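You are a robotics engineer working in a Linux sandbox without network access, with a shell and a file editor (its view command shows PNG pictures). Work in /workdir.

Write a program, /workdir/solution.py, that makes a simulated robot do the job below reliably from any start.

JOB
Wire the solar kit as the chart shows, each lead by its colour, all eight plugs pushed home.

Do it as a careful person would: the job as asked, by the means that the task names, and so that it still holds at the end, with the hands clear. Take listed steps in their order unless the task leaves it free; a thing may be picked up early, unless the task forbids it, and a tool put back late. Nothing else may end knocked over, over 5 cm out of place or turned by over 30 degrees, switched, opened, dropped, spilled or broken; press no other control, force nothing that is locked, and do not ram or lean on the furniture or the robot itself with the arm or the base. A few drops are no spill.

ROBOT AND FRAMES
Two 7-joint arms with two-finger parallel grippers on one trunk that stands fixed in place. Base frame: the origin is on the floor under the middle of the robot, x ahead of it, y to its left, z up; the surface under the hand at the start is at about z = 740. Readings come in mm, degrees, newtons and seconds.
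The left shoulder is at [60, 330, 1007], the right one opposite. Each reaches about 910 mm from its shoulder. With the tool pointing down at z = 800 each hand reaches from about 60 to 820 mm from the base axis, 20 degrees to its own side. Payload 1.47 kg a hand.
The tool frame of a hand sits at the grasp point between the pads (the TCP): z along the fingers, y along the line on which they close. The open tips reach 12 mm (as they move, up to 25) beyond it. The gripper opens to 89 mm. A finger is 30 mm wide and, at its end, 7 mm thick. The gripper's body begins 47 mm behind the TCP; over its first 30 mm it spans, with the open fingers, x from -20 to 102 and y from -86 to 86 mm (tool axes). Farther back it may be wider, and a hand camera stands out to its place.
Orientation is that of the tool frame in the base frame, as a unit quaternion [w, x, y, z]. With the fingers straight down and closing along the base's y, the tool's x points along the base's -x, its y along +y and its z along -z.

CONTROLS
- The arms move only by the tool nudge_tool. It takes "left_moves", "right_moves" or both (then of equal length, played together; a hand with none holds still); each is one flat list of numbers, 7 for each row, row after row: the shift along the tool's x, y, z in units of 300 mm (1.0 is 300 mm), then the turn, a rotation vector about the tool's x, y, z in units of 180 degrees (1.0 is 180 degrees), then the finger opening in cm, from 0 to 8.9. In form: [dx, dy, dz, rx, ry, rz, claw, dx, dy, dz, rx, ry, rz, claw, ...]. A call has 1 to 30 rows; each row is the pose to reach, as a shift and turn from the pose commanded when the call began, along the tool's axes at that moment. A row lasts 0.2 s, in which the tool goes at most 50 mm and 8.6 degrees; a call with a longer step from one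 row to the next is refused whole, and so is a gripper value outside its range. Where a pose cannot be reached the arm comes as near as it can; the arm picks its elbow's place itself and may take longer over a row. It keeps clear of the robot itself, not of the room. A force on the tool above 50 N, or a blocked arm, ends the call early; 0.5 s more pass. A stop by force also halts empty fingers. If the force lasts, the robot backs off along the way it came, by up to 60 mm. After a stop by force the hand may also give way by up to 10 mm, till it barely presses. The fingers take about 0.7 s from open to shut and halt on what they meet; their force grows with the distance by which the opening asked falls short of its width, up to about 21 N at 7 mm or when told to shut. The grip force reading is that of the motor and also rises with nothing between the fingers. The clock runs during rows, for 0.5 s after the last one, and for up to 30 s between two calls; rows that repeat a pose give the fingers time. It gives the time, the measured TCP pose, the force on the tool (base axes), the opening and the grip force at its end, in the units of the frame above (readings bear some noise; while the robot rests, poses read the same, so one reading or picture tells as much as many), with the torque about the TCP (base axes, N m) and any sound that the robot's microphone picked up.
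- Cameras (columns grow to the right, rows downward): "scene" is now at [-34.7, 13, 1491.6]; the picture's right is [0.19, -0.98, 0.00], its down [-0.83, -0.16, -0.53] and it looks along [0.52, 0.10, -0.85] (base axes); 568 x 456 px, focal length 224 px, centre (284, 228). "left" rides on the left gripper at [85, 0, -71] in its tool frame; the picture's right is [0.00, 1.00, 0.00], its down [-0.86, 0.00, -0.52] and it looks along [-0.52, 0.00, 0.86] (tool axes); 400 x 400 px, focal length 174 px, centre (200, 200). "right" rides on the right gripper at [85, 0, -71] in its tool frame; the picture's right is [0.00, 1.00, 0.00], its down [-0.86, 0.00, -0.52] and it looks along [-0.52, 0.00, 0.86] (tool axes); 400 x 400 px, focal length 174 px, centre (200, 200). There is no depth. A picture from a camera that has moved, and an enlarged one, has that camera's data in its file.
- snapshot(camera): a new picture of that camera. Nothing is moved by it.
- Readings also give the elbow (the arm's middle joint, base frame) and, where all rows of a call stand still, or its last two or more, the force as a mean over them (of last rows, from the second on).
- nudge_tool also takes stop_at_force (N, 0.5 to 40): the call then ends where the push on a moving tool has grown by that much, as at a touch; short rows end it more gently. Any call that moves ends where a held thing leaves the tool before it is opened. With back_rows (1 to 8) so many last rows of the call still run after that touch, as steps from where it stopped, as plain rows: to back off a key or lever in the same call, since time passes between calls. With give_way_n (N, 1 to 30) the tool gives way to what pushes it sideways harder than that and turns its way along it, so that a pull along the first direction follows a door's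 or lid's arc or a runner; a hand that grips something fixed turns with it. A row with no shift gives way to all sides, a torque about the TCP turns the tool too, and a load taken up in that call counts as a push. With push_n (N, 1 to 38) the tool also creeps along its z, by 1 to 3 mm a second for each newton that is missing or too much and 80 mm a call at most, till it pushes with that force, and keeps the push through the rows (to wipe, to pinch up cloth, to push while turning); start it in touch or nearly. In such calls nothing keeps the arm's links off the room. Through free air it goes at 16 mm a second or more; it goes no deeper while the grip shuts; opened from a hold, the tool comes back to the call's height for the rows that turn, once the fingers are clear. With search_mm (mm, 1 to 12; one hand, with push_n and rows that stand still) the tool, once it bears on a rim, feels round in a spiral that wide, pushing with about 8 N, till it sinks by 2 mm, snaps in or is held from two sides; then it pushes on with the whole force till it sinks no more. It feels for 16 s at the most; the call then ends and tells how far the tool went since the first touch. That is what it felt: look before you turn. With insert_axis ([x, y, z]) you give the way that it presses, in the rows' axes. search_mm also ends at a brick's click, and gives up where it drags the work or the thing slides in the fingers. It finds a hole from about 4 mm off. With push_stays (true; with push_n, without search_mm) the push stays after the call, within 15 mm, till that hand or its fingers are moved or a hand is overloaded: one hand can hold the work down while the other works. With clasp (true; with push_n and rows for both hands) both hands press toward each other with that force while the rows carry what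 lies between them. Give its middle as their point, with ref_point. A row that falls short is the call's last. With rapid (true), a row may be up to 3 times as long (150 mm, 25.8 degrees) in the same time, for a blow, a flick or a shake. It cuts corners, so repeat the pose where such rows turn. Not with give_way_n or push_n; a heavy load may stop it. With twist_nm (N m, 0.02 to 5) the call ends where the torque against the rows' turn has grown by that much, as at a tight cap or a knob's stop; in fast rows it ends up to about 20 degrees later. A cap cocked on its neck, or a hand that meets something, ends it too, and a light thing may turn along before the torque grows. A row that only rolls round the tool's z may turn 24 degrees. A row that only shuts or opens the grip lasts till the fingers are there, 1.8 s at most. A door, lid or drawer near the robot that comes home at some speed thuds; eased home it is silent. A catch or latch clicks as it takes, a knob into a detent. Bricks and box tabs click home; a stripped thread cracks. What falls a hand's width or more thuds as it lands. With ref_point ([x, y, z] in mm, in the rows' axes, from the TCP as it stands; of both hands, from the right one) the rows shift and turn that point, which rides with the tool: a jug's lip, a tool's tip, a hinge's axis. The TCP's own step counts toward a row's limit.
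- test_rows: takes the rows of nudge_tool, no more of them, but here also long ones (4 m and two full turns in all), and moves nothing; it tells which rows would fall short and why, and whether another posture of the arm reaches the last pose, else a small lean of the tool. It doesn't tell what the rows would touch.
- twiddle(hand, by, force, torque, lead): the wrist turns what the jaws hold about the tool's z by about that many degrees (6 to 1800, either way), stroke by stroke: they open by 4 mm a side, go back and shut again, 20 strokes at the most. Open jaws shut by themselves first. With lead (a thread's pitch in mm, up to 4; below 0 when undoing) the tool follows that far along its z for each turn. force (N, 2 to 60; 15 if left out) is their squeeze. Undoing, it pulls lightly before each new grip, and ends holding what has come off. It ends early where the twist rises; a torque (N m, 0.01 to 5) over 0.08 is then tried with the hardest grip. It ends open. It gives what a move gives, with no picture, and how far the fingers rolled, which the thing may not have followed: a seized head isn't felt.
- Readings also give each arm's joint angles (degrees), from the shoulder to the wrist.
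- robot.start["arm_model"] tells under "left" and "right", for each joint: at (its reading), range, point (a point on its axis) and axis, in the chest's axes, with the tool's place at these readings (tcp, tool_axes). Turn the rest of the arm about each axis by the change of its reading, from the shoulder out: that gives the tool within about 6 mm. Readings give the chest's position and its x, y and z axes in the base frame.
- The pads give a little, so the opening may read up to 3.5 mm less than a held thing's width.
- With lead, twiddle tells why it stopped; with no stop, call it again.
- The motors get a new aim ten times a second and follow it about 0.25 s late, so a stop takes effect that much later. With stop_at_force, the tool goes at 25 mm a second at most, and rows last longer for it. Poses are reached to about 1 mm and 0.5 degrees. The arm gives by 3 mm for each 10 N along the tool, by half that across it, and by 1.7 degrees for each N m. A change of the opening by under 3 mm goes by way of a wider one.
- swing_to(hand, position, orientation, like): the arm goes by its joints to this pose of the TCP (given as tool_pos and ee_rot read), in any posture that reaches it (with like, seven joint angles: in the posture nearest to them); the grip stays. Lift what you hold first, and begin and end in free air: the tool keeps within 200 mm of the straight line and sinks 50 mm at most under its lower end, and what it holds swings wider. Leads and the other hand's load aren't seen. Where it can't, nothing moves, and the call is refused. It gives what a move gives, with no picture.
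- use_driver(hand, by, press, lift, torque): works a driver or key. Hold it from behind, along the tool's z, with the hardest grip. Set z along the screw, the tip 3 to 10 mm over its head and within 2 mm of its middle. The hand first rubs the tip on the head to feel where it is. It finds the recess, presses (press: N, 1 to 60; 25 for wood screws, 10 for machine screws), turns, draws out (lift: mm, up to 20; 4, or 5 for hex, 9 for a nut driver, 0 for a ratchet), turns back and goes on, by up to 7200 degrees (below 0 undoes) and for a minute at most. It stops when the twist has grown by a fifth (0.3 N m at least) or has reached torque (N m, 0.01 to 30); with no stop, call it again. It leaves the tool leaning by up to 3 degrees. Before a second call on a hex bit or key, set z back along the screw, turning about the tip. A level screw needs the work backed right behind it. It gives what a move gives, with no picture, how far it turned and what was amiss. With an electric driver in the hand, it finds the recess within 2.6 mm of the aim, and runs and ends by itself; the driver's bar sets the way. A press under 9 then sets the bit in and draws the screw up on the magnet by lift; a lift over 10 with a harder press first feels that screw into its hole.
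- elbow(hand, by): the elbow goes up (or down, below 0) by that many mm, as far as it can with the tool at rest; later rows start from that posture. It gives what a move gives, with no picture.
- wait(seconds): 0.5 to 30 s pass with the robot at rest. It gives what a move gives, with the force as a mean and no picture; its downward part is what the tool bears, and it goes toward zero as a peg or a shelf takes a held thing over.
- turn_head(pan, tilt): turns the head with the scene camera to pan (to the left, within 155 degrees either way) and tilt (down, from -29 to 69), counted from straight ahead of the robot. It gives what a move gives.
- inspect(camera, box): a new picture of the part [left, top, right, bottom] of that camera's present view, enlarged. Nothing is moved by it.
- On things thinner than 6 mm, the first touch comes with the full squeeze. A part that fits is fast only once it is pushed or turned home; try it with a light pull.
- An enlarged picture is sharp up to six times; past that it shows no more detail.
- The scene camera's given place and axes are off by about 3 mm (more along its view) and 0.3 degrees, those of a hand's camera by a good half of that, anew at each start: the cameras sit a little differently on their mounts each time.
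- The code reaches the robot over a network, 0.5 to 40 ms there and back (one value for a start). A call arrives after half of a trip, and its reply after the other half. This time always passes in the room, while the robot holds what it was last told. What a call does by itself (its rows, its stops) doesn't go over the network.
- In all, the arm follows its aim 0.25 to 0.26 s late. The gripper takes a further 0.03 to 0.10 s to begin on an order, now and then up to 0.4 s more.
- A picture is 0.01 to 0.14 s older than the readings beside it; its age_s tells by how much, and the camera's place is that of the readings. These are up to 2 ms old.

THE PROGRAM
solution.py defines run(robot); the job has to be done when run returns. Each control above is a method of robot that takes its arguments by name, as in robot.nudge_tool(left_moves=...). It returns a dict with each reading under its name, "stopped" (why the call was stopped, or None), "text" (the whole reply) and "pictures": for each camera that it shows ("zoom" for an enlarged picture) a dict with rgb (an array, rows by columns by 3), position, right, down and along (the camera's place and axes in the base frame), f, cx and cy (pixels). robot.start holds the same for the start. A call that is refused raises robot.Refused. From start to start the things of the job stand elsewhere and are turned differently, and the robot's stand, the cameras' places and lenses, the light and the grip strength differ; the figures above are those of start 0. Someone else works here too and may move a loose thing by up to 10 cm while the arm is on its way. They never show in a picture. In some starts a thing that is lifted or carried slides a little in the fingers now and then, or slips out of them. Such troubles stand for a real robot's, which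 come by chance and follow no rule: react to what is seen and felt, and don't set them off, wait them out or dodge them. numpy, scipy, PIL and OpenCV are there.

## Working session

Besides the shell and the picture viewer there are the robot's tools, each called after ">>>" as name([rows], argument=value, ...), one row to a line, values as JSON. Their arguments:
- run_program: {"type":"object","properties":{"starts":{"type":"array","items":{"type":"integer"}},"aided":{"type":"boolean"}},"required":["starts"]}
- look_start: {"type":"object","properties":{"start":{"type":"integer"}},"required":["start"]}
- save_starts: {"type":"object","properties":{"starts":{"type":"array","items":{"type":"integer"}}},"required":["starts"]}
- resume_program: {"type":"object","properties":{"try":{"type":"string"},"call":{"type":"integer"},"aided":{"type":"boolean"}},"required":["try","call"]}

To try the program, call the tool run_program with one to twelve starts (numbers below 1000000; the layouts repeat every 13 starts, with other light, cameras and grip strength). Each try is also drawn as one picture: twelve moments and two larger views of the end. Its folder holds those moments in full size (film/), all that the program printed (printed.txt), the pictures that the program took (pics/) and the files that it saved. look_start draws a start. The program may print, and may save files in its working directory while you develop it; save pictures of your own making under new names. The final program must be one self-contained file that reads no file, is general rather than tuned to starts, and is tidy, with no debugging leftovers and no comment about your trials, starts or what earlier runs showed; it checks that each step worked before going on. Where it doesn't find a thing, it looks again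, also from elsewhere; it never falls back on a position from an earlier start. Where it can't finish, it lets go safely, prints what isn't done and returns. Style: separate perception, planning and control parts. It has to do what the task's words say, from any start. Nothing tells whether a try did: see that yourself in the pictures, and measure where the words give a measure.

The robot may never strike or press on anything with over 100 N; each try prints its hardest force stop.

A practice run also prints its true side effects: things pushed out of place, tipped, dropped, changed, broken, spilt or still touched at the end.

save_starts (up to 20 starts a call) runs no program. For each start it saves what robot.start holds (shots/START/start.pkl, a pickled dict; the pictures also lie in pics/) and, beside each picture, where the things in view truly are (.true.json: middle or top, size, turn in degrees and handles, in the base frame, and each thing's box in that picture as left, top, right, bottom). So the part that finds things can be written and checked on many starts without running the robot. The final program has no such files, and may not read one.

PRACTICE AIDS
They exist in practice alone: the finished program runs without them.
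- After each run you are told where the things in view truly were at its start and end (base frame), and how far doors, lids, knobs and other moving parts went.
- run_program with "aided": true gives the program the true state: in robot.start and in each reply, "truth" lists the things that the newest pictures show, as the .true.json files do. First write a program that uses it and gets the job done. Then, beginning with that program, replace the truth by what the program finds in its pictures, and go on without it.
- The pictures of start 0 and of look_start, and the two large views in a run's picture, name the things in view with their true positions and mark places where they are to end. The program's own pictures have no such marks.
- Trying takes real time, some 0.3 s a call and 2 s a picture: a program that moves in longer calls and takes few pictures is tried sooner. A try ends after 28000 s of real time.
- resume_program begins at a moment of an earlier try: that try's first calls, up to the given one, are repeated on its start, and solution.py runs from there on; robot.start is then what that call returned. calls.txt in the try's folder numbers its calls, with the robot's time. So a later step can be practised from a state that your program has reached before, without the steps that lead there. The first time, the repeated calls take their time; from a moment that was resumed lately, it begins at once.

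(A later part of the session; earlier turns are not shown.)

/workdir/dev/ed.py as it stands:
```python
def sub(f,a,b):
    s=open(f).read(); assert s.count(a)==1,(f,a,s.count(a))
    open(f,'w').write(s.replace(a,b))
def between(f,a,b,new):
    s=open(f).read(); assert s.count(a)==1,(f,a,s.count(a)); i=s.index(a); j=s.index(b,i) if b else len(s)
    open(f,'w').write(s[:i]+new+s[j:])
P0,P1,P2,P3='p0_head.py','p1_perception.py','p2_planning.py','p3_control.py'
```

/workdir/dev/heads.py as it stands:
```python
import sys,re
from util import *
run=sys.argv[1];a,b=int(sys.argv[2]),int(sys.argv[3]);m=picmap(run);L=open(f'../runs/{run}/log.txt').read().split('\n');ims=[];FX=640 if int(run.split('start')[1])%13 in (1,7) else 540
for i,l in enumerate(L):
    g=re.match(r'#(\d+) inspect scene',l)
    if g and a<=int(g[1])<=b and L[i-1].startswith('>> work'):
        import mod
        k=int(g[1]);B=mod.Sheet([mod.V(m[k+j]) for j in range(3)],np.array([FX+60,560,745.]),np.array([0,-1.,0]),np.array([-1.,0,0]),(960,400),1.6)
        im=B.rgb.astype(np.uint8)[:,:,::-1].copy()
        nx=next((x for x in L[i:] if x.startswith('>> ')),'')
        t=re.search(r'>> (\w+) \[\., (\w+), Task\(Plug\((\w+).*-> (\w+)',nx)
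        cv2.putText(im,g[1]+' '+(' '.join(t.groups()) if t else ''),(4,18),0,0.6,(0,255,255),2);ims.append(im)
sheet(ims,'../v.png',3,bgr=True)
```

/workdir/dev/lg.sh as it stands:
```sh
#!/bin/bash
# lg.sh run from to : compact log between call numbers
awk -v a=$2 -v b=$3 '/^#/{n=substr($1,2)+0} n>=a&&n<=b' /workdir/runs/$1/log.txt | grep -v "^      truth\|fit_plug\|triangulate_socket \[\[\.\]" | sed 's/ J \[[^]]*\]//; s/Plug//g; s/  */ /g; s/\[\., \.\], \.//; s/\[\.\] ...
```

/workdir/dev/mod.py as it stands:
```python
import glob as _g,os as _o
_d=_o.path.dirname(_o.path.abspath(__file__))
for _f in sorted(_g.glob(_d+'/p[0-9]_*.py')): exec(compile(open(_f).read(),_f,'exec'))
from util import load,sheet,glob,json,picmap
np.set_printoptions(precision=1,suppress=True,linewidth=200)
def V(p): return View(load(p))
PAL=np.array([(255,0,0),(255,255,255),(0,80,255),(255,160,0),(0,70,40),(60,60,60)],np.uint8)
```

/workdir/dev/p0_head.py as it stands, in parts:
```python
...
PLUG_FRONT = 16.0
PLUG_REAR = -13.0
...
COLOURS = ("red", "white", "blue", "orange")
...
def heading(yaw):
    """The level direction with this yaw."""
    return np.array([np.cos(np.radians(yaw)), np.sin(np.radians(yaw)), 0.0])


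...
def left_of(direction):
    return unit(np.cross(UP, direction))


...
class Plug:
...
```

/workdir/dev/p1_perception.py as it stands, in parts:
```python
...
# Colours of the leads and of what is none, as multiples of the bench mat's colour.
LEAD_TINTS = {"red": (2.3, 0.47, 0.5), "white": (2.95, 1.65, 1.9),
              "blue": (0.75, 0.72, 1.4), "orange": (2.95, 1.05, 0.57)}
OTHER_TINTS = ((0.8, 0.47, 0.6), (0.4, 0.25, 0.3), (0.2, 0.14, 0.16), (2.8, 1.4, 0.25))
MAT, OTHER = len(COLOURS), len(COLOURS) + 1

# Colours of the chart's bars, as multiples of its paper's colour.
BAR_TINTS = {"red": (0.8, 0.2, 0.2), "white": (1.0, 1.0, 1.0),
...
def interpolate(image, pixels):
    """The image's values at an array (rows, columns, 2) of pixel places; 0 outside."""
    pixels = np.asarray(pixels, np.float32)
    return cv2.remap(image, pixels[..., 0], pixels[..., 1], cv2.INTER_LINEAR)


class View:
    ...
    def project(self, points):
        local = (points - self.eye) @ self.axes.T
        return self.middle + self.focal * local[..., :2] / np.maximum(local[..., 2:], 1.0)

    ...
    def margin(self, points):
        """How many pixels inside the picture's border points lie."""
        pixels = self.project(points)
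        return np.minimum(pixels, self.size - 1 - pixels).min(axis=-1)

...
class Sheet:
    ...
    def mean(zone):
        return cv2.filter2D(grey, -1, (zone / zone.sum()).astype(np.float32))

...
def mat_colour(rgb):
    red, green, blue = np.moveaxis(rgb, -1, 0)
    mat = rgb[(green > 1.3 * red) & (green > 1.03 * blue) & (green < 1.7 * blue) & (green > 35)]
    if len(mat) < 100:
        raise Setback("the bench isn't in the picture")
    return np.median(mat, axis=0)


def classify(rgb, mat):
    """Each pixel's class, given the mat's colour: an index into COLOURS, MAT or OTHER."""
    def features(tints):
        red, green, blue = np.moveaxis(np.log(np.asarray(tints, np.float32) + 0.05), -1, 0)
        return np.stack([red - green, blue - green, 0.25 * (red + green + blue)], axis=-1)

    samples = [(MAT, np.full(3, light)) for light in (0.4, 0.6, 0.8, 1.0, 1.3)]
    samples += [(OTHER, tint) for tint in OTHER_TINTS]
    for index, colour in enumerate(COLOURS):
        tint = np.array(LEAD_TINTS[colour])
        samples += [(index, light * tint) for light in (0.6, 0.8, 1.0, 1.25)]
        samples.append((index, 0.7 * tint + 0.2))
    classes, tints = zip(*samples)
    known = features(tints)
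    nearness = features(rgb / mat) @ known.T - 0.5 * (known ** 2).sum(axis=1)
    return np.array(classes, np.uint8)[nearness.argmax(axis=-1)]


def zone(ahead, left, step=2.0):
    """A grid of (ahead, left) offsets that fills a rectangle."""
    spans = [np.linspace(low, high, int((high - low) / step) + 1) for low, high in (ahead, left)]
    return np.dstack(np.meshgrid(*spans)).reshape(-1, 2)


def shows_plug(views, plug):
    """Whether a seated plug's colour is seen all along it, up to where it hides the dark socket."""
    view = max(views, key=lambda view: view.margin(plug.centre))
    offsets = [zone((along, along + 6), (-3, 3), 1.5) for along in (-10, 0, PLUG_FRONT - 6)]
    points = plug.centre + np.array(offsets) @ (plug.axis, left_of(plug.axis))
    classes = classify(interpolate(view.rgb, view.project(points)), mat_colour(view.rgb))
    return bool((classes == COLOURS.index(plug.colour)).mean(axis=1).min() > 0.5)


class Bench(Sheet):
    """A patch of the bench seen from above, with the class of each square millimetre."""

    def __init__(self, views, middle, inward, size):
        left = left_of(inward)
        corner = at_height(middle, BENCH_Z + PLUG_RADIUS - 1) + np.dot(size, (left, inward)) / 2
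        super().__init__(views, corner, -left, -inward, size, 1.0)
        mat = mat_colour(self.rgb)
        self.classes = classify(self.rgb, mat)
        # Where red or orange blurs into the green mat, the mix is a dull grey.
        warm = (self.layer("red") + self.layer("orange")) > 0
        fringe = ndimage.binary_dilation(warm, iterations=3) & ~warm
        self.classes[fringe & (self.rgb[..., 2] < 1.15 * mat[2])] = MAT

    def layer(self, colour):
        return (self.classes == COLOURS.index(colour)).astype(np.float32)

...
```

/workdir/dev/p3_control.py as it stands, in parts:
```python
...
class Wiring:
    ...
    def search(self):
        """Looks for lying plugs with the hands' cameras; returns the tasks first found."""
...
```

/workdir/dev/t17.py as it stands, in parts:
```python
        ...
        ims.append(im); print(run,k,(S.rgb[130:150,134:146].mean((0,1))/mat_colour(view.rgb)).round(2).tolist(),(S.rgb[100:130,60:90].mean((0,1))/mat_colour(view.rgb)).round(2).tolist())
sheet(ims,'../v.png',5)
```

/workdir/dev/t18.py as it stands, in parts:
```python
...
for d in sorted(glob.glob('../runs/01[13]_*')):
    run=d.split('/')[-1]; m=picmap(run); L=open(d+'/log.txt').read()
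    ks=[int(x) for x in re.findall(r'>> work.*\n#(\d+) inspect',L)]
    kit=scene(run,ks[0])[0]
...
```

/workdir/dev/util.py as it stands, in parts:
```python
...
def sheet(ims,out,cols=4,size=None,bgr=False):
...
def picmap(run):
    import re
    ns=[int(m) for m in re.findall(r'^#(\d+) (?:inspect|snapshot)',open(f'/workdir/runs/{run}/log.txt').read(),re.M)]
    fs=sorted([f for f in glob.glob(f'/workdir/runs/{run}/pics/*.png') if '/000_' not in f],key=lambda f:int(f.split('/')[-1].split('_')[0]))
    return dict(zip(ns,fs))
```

View /workdir/v.png

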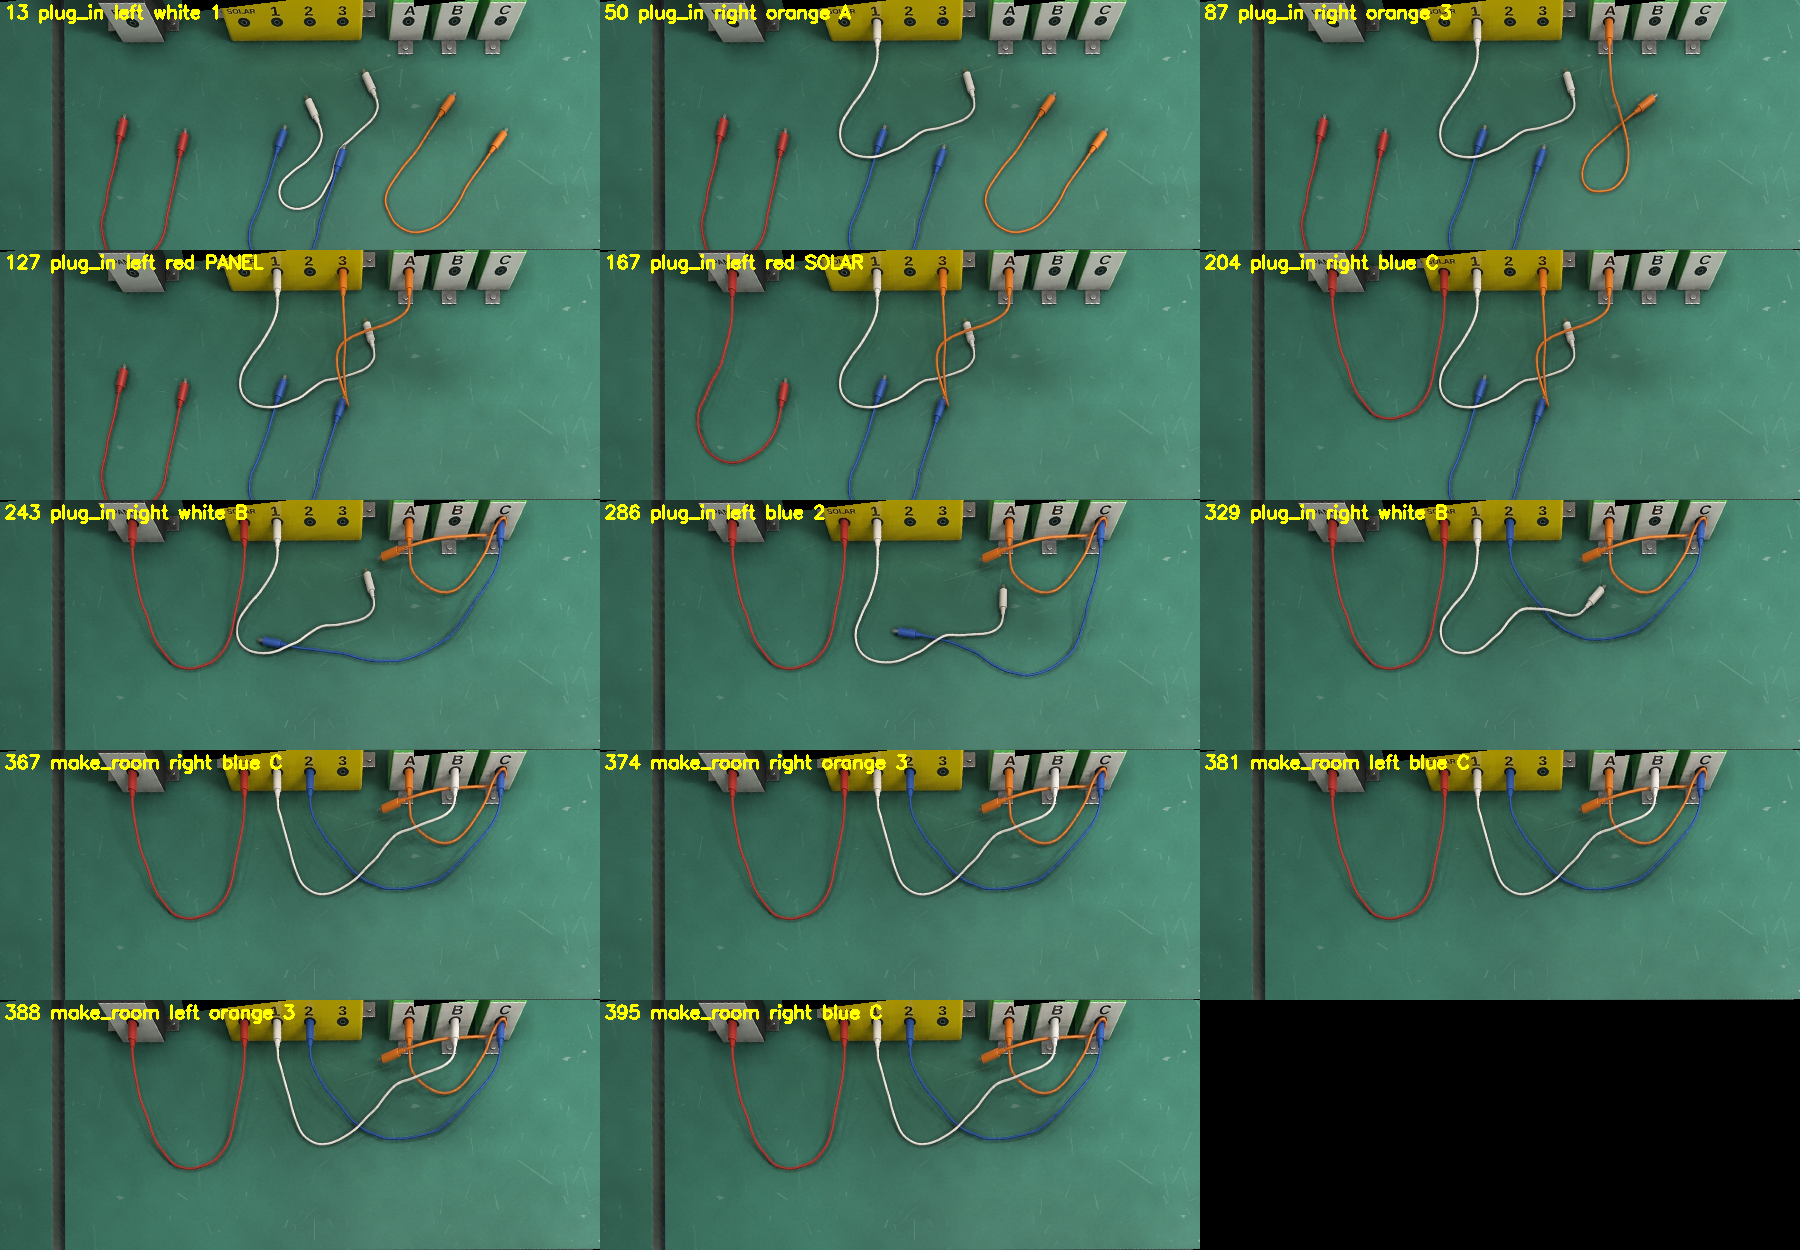

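```bash
cd /workdir/dev; mkdir -p old/v013; cp p?_*.py old/v013/; cat > /tmp/e1.py <<'E'
import sys; sys.path.insert(0,'.')
from ed import *
between(P1,'LEAD_TINTS = {','MAT, OTHER =','''LEAD_TINTS = (("red", (2.3, 0.47, 0.5)), ("white", (2.95, 1.65, 1.9)), ("blue", (0.75, 0.72, 1.4)),
              ("orange", (2.95, 1.05, 0.57)), ("orange", (3.4, 1.05, 0.27)))
OTHER_TINTS = ((0.8, 0.47, 0.6), (0.4, 0.25, 0.3), (0.2, 0.14, 0.16), (2.3, 1.15, 0.14))
''')
sub(P1,'''    for index, colour in enumerate(COLOURS):
        tint = np.array(LEAD_TINTS[colour])
''','''    for colour, tint in LEAD_TINTS:
        index, tint = COLOURS.index(colour), np.array(tint)
''')
between(P1,'def shows_plug(','class Bench','''def classes_on(view, plug, offsets):
    """The classes that a view shows at (ahead, left) offsets from a plug's middle."""
    points = plug.centre + offsets @ (plug.axis, left_of(plug.axis))
    return classify(interpolate(view.rgb, view.project(points)), mat_colour(view.rgb))


def shows_plug(views, plug):
    """Whether a seated plug's colour is seen all along it, up to where it hides the dark socket."""
    view = max(views, key=lambda view: view.margin(plug.centre))
    offsets = [zone((along, along + 6), (-3, 3), 1.5) for along in (-10, 0, PLUG_FRONT - 6)]
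    is_own = classes_on(view, plug, np.array(offsets)) == COLOURS.index(plug.colour)
    return bool(is_own.mean(axis=1).min() > 0.3)


def is_crossed(view, plug):
    """Whether a close view shows another lead across a plug; red and orange can look alike."""
    classes = classes_on(view, plug, zone((PLUG_REAR, PLUG_FRONT + 3), (-3.5, 3.5), 0.25)[None])
    alike = WARM if plug.colour in WARM else (plug.colour,)
    foreign = [index for index, colour in enumerate(COLOURS) if colour not in alike]
    return np.isin(classes, foreign).mean() > 0.05


''')
sub(P1,'''MAT, OTHER = len(COLOURS), len(COLOURS) + 1
''','''MAT, OTHER = len(COLOURS), len(COLOURS) + 1
WARM = ("red", "orange")
''')
sub(P1,'''warm = (self.layer("red") + self.layer("orange")) > 0''','''warm = sum(self.layer(colour) for colour in WARM) > 0''')
E
python /tmp/e1.py
cat > t15.py <<'E'
from mod import *
import re
R={'lying':[],'held':[]}
def foreign(v,p):
    c=classes_on(v,p,zone((PLUG_REAR, PLUG_FRONT + 3), (-3.5, 3.5), 0.25)[None])
    alike = WARM if p.colour in WARM else (p.colour,)
    return float(np.isin(c,[i for i,k in enumerate(COLOURS) if k not in alike]).mean())
for d in sorted(glob.glob('../runs/01[013]_*')):
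    run=d.split('/')[-1]; m=picmap(run); n=None
    for l in open(d+'/log.txt'):
        g=re.match(r'#(\d+) inspect',l)
        if g:n=int(g[1])
        g=re.match(r'  = measure_lying_plug .*\[\., \.\]\] -> Plug\((\w+) \[(.*)\] yaw (\S+) pitch (\S+)\)',l);k='lying'
        if not g: g=re.match(r'  = measure_held_plug .* -> Plug\((\w+) \[(.*)\] yaw (\S+) pitch (\S+)\)',l);k='held'
        if not g: continue
        p=Plug(g[1],np.array(g[2].split(),float),heading(float(g[3]))); v=V(m[n])
        try: R[k].append((round(foreign(v,p),3),run,n,p.colour))
        except Setback: print('nomat',run,n,k)
ims=[]
for k,res in R.items():
  res.sort(reverse=True);print(k,len(res),[r[0] for r in res[:30]])
  for r in res[:16]:
    im=cv2.resize(cv2.imread(picmap(r[1])[r[2]]),(220,220),interpolation=cv2.INTER_AREA);cv2.putText(im,'%s %s %.2f'%(r[1][1:3]+r[1][9:],r[2],r[0]),(4,18),0,0.5,(0,255,255),2);ims.append(im)
sheet(ims,'../v.png',8,bgr=True)
E
python t15.py; cat t17.py
```

```text
lying 325 [0.288, 0.132, 0.074, 0.014, 0.001, 0.0, 0.0, 0.0, 0.0, 0.0, 0.0, 0.0, 0.0, 0.0, 0.0, 0.0, 0.0, 0.0, 0.0, 0.0, 0.0, 0.0, 0.0, 0.0, 0.0, 0.0, 0.0, 0.0, 0.0, 0.0]
held 285 [0.543, 0.149, 0.087, 0.076, 0.058, 0.046, 0.045, 0.043, 0.042, 0.035, 0.034, 0.026, 0.025, 0.019, 0.018, 0.012, 0.01, 0.009, 0.007, 0.006, 0.004, 0.004, 0.003, 0.002, 0.001, 0.001, 0.0, 0.0, 0.0, 0.0]
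from t14 import *
ims=[]
for run,k in (('011_start7',235),('011_start7',270),('013_start26',127),('013_start26',367),('013_start28',291)):
    kit=scene(run,k)[0]; m=picmap(run); views=[V(m[k+j]) for j in range(3)]
    for lab in '3' if k!=367 else 'C':
        s=next(s for s in kit.sockets if s.label==lab); p=s.seated_plug(kit.inward); view=max(views,key=lambda v:v.margin(p.centre))
        S=Sheet([view],p.centre+35*kit.left+35*kit.inward,-kit.left,-kit.inward,(70,70),0.25)
        c=classify(S.rgb,mat_colour(view.rgb)); im=np.vstack([S.rgb.astype(np.uint8),PAL[c]]).copy()
        for o in (0,280):
          for a in (-10,0,10):
            q=[S.cells(p.centre+x*kit.inward+y*kit.left).astype(int)+(0,o) for x,y in ((a,-3),(a+6,3))]; cv2.rectangle(im,tuple(map(int,q[0])),tuple(map(int,q[1])),(0,255,0),1)
        ims.append(im); print(run,k,(S.rgb[130:150,134:146].mean((0,1))/mat_colour(view.rgb)).round(2).tolist(),(S.rgb[100:130,60:90].mean((0,1))/mat_colour(view.rgb)).round(2).tolist())
sheet(ims,'../v.png',5)
```

View /workdir/v.png

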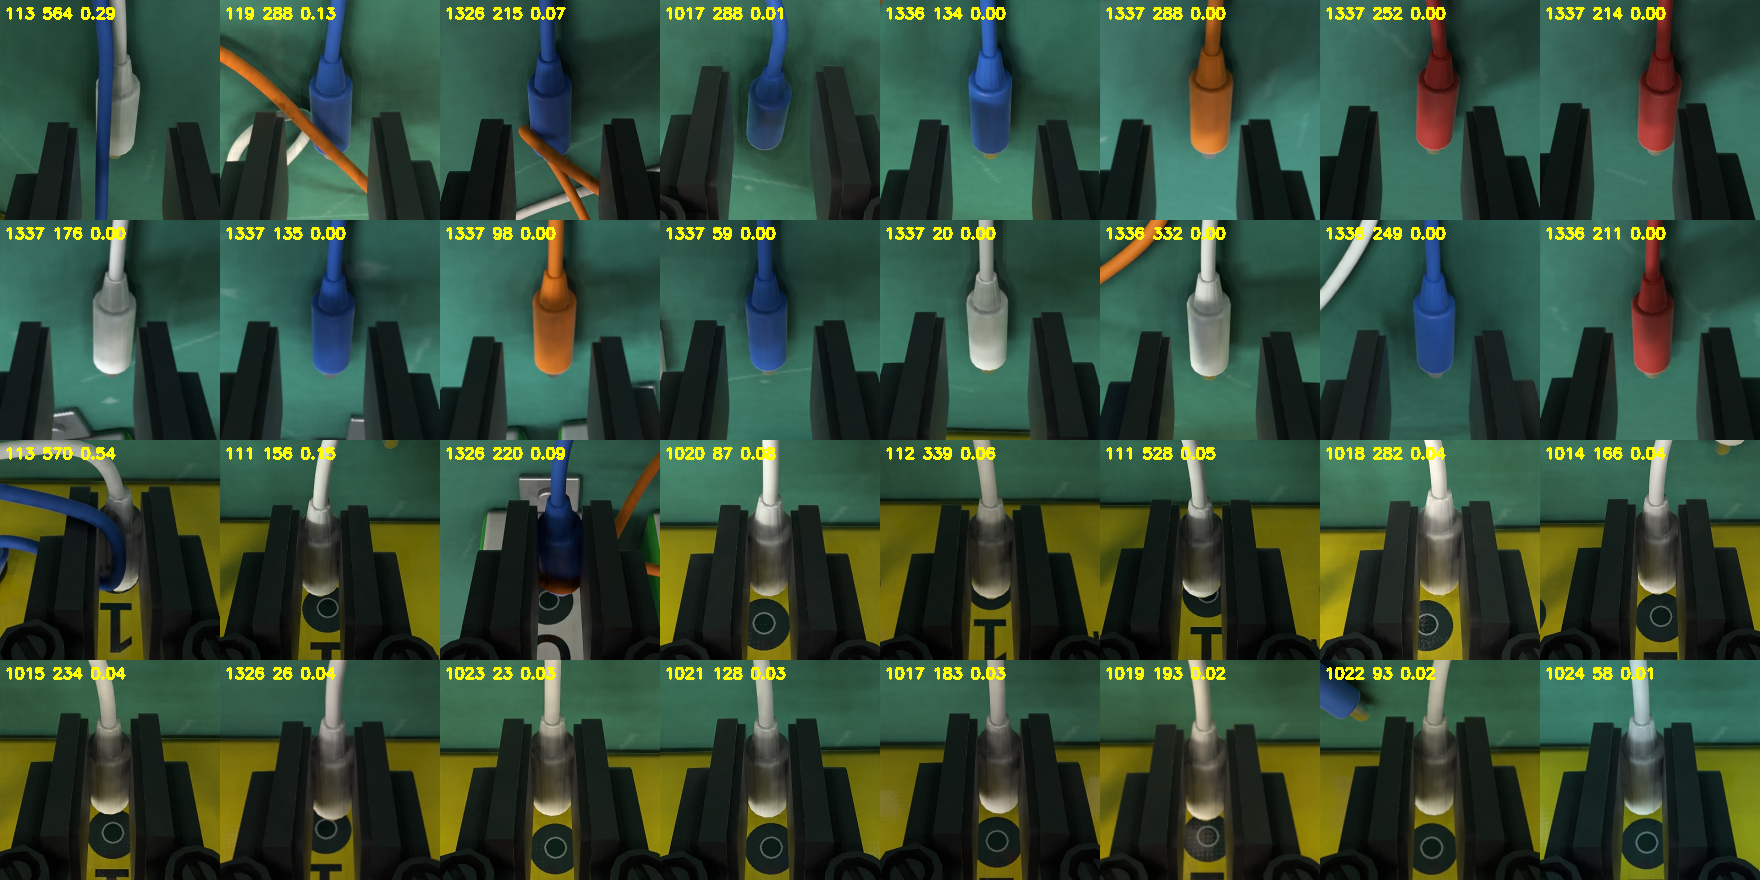

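```bash
cd /workdir/runs; grep -n "pop" 01[0-3]*/log.txt | sed 's/ J \[[^]]*\]//' | cut -c1-230; echo; python - <<'E'
import glob,re,numpy as np
# force at the end of the carry
F=[]
for f in sorted(glob.glob('01[13]*/log.txt')):
    L=open(f).read().split('\n')
    for i,l in enumerate(L):
        if l.startswith('  = measure_held_plug'):
            j=max(k for k in range(i) if ' nudge ' in L[k]) 
            v=np.array(re.search(r'F \[(.*?)\]',L[j])[1].split(),float); F.append((round(np.linalg.norm(v),1),f[:12],L[j][:5]))
F.sort(reverse=True);print(len(F),F[:12])
E
```

```text
011_start10/log.txt:655:#355 nudge r t379.0 n11 [ 325.9 -400.3 1019.2] F [-0.6 -0.6  0.4] w 21.6 0.1  ['heard: pop']
011_start3/log.txt:1063:#575 nudge l t649.5 n2 [503.6 112.2 801. ] F [-3.3  0.1 -0.6] w 12.2 27.8  ['heard: pop']
013_start26/log.txt:344:#219 nudge r t234.8 n19 [ 479.  -227.   814.2] F [0.5 0.8 0.1] w 12.0 27.9  ['heard: pop']
013_start35/log.txt:782:#530 nudge l t567.9 n9 [ 334.1  429.2 1018.1] F [0.6 0.5 0.6] w 22.0 0.0  ['heard: pop']

195 [(np.float64(3.3), '011_start3/l', '#569 '), (np.float64(1.8), '011_start3/l', '#319 '), (np.float64(1.6), '011_start4/l', '#290 '), (np.float64(1.5), '013_start34/', '#350 '), (np.float64(1.5), '013_start26/', '#104 '), (np.float64(1.4), '013_start37/', '#64 n'), (np.float64(1.4), '013_start35/', '#141 '), (np.float64(1.4), '013_start33/', '#137 '), (np.float64(1.4), '013_start32/', '#172 '), (np.float64(1.4), '013_start28/', '#268 '), (np.float64(1.4), '013_start27/', '#140 '), (np.float64(1.4), '011_start2/l', '#445 ')]
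```

```bash
cd /workdir/dev; ./lg.sh 011_start10 340 358 170; echo; ./lg.sh 013_start35 516 533 170; python heads.py 013_start35 270 600
```

```text
#340 inspect scene
#341 inspect scene
#342 inspect scene
 filled PANEL SOLAR 2 A B C
 = order 1:0.8 3:1.7
#343 test right every row is in reach
>> make_room [., right, Task((orange [501.1 0.1 746. ] yaw 45.0 pitch 0.0) -> 3)]
#344 nudge r t363.9 n14 [476.3 -1.9 901. ] F [-0.5 0.1 0.6] w 22.3 0.1 
#345 inspect right
 = free_spot [., Task((orange [501.1 0.1 746. ] yaw 45.0 pitch 0.0) -> 3), ., [497.1 0.1 746. ]] -> (orange [444. 67. 746.] yaw 0.1 pitch -0.0)
#346 test right every row is in reach
#347 nudge r t365.8 n6 [425.2 -59. 783.6] F [0.4 0.6 0.1] w 22.3 0.1 
#348 nudge r t367.0 n1 [425.5 -59.8 767.7] F [-0.4 0.4 -1. ] w 22.3 0.2 
#349 nudge r t367.9 n2 [425.3 -59.9 766.1] F [-0.7 -0.2 0.4] w 22.3 0.0 
#350 nudge r t368.8 n2 [424.4 -59.8 765.4] F [-1.1 -0.2 0.9] w 22.3 0.0 
#351 nudge r t369.7 n2 [425.4 -59.9 765.3] F [ 0.6 0.1 -0.7] w 22.3 0.2 
#352 nudge r t370.8 n2 [425.4 -59.9 765.2] F [ 0.5 -0.8 0.2] w 2.4 27.9 
#353 nudge r t374.2 n4 [376.2 -86.2 771.9] F [0.5 0. 0.7] w 2.4 27.8 stopped in row 3 (right hand): the force on the tool changed by as much as was asked; the commanded p
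#354 nudge r t375.5 n2 [376.4 -85.3 771.9] F [ 1.9 -0.8 0.6] w 21.4 0.0 
#355 nudge r t379.0 n11 [ 325.9 -400.3 1019.2] F [-0.6 -0.6 0.4] w 21.6 0.1 ['heard: pop']
#356 swing r t380.8 n0 [ 329.5 -399.7 1020.3] F [0. 0.3 0.8] w 21.6 0.2 
>> work [.]
#357 inspect scene
#358 inspect scene

#516 inspect scene
#517 inspect scene
#518 inspect scene
 filled PANEL SOLAR 1 2 3 A C
 = order B:3.8
#519 test left every row is in reach
>> make_room [., left, Task((white [537.4 110.7 746. ] yaw -172.5 pitch 0.0) -> B)]
#520 nudge l t555.8 n12 [465.5 109.6 903.3] F [ 0. -0.6 -0.4] w 22.0 0.1 
#521 inspect left
 = free_spot [., Task((white [550.3 105.7 746. ] yaw 0.0 pitch 0.0) -> B), ., [550.3 105.7 746. ]] -> (white [426.3 58.8 746. ] yaw -0.1 pitch 0.0)
 = shifts 27 255 tow [352.5 199.9]->[233.6 -9.6] | 270 tow [352.5 199.9]->[233.6 -9.6] | 193 tow [414. 123.8]->[313.5 19.5]
#522 test left every row is in reach
#523 nudge l t558.0 n8 [352.1 198.1 785.6] F [-0.2 -1.1 0.7] w 22.0 0.0 
#524 nudge l t559.2 n1 [352.4 200.6 768.3] F [ 0.6 0.1 -0.5] w 22.0 0.1 
#525 nudge l t560.1 n2 [353.2 199.4 766.6] F [-1.1 -1. 1.5] w 22.0 0.1 
#526 nudge l t561.0 n2 [353. 199.2 766.1] F [0. 0.6 6.2] w 22.0 0.1 
#527 nudge l t562.2 n2 [352.2 199.1 764.9] F [ 1. -1. 1.4] w 2.8 20.6 
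#528 nudge l t564.5 n8 [344.8 179.6 782.9] F [ 3.7 0. -0.5] w 2.8 20.6 stopped in row 2 (left hand): the force on the tool changed by as much as was asked; the commanded 
#529 nudge l t565.6 n2 [341.5 179. 781.8] F [-0.6 0.1 -0.1] w 22.0 0.0 
#530 nudge l t567.9 n9 [ 334.1 429.2 1018.1] F [0.6 0.5 0.6] w 22.0 0.0 ['heard: pop']
>> work [.]
#531 inspect scene
#532 inspect scene
#533 inspect scene
 filled PANEL 1 2 3 A C
 = order SOLAR:3.4 B:3.1
 = no room (red [389.4 170.9 746. ] yaw -37.5 pitch 0.0)
```

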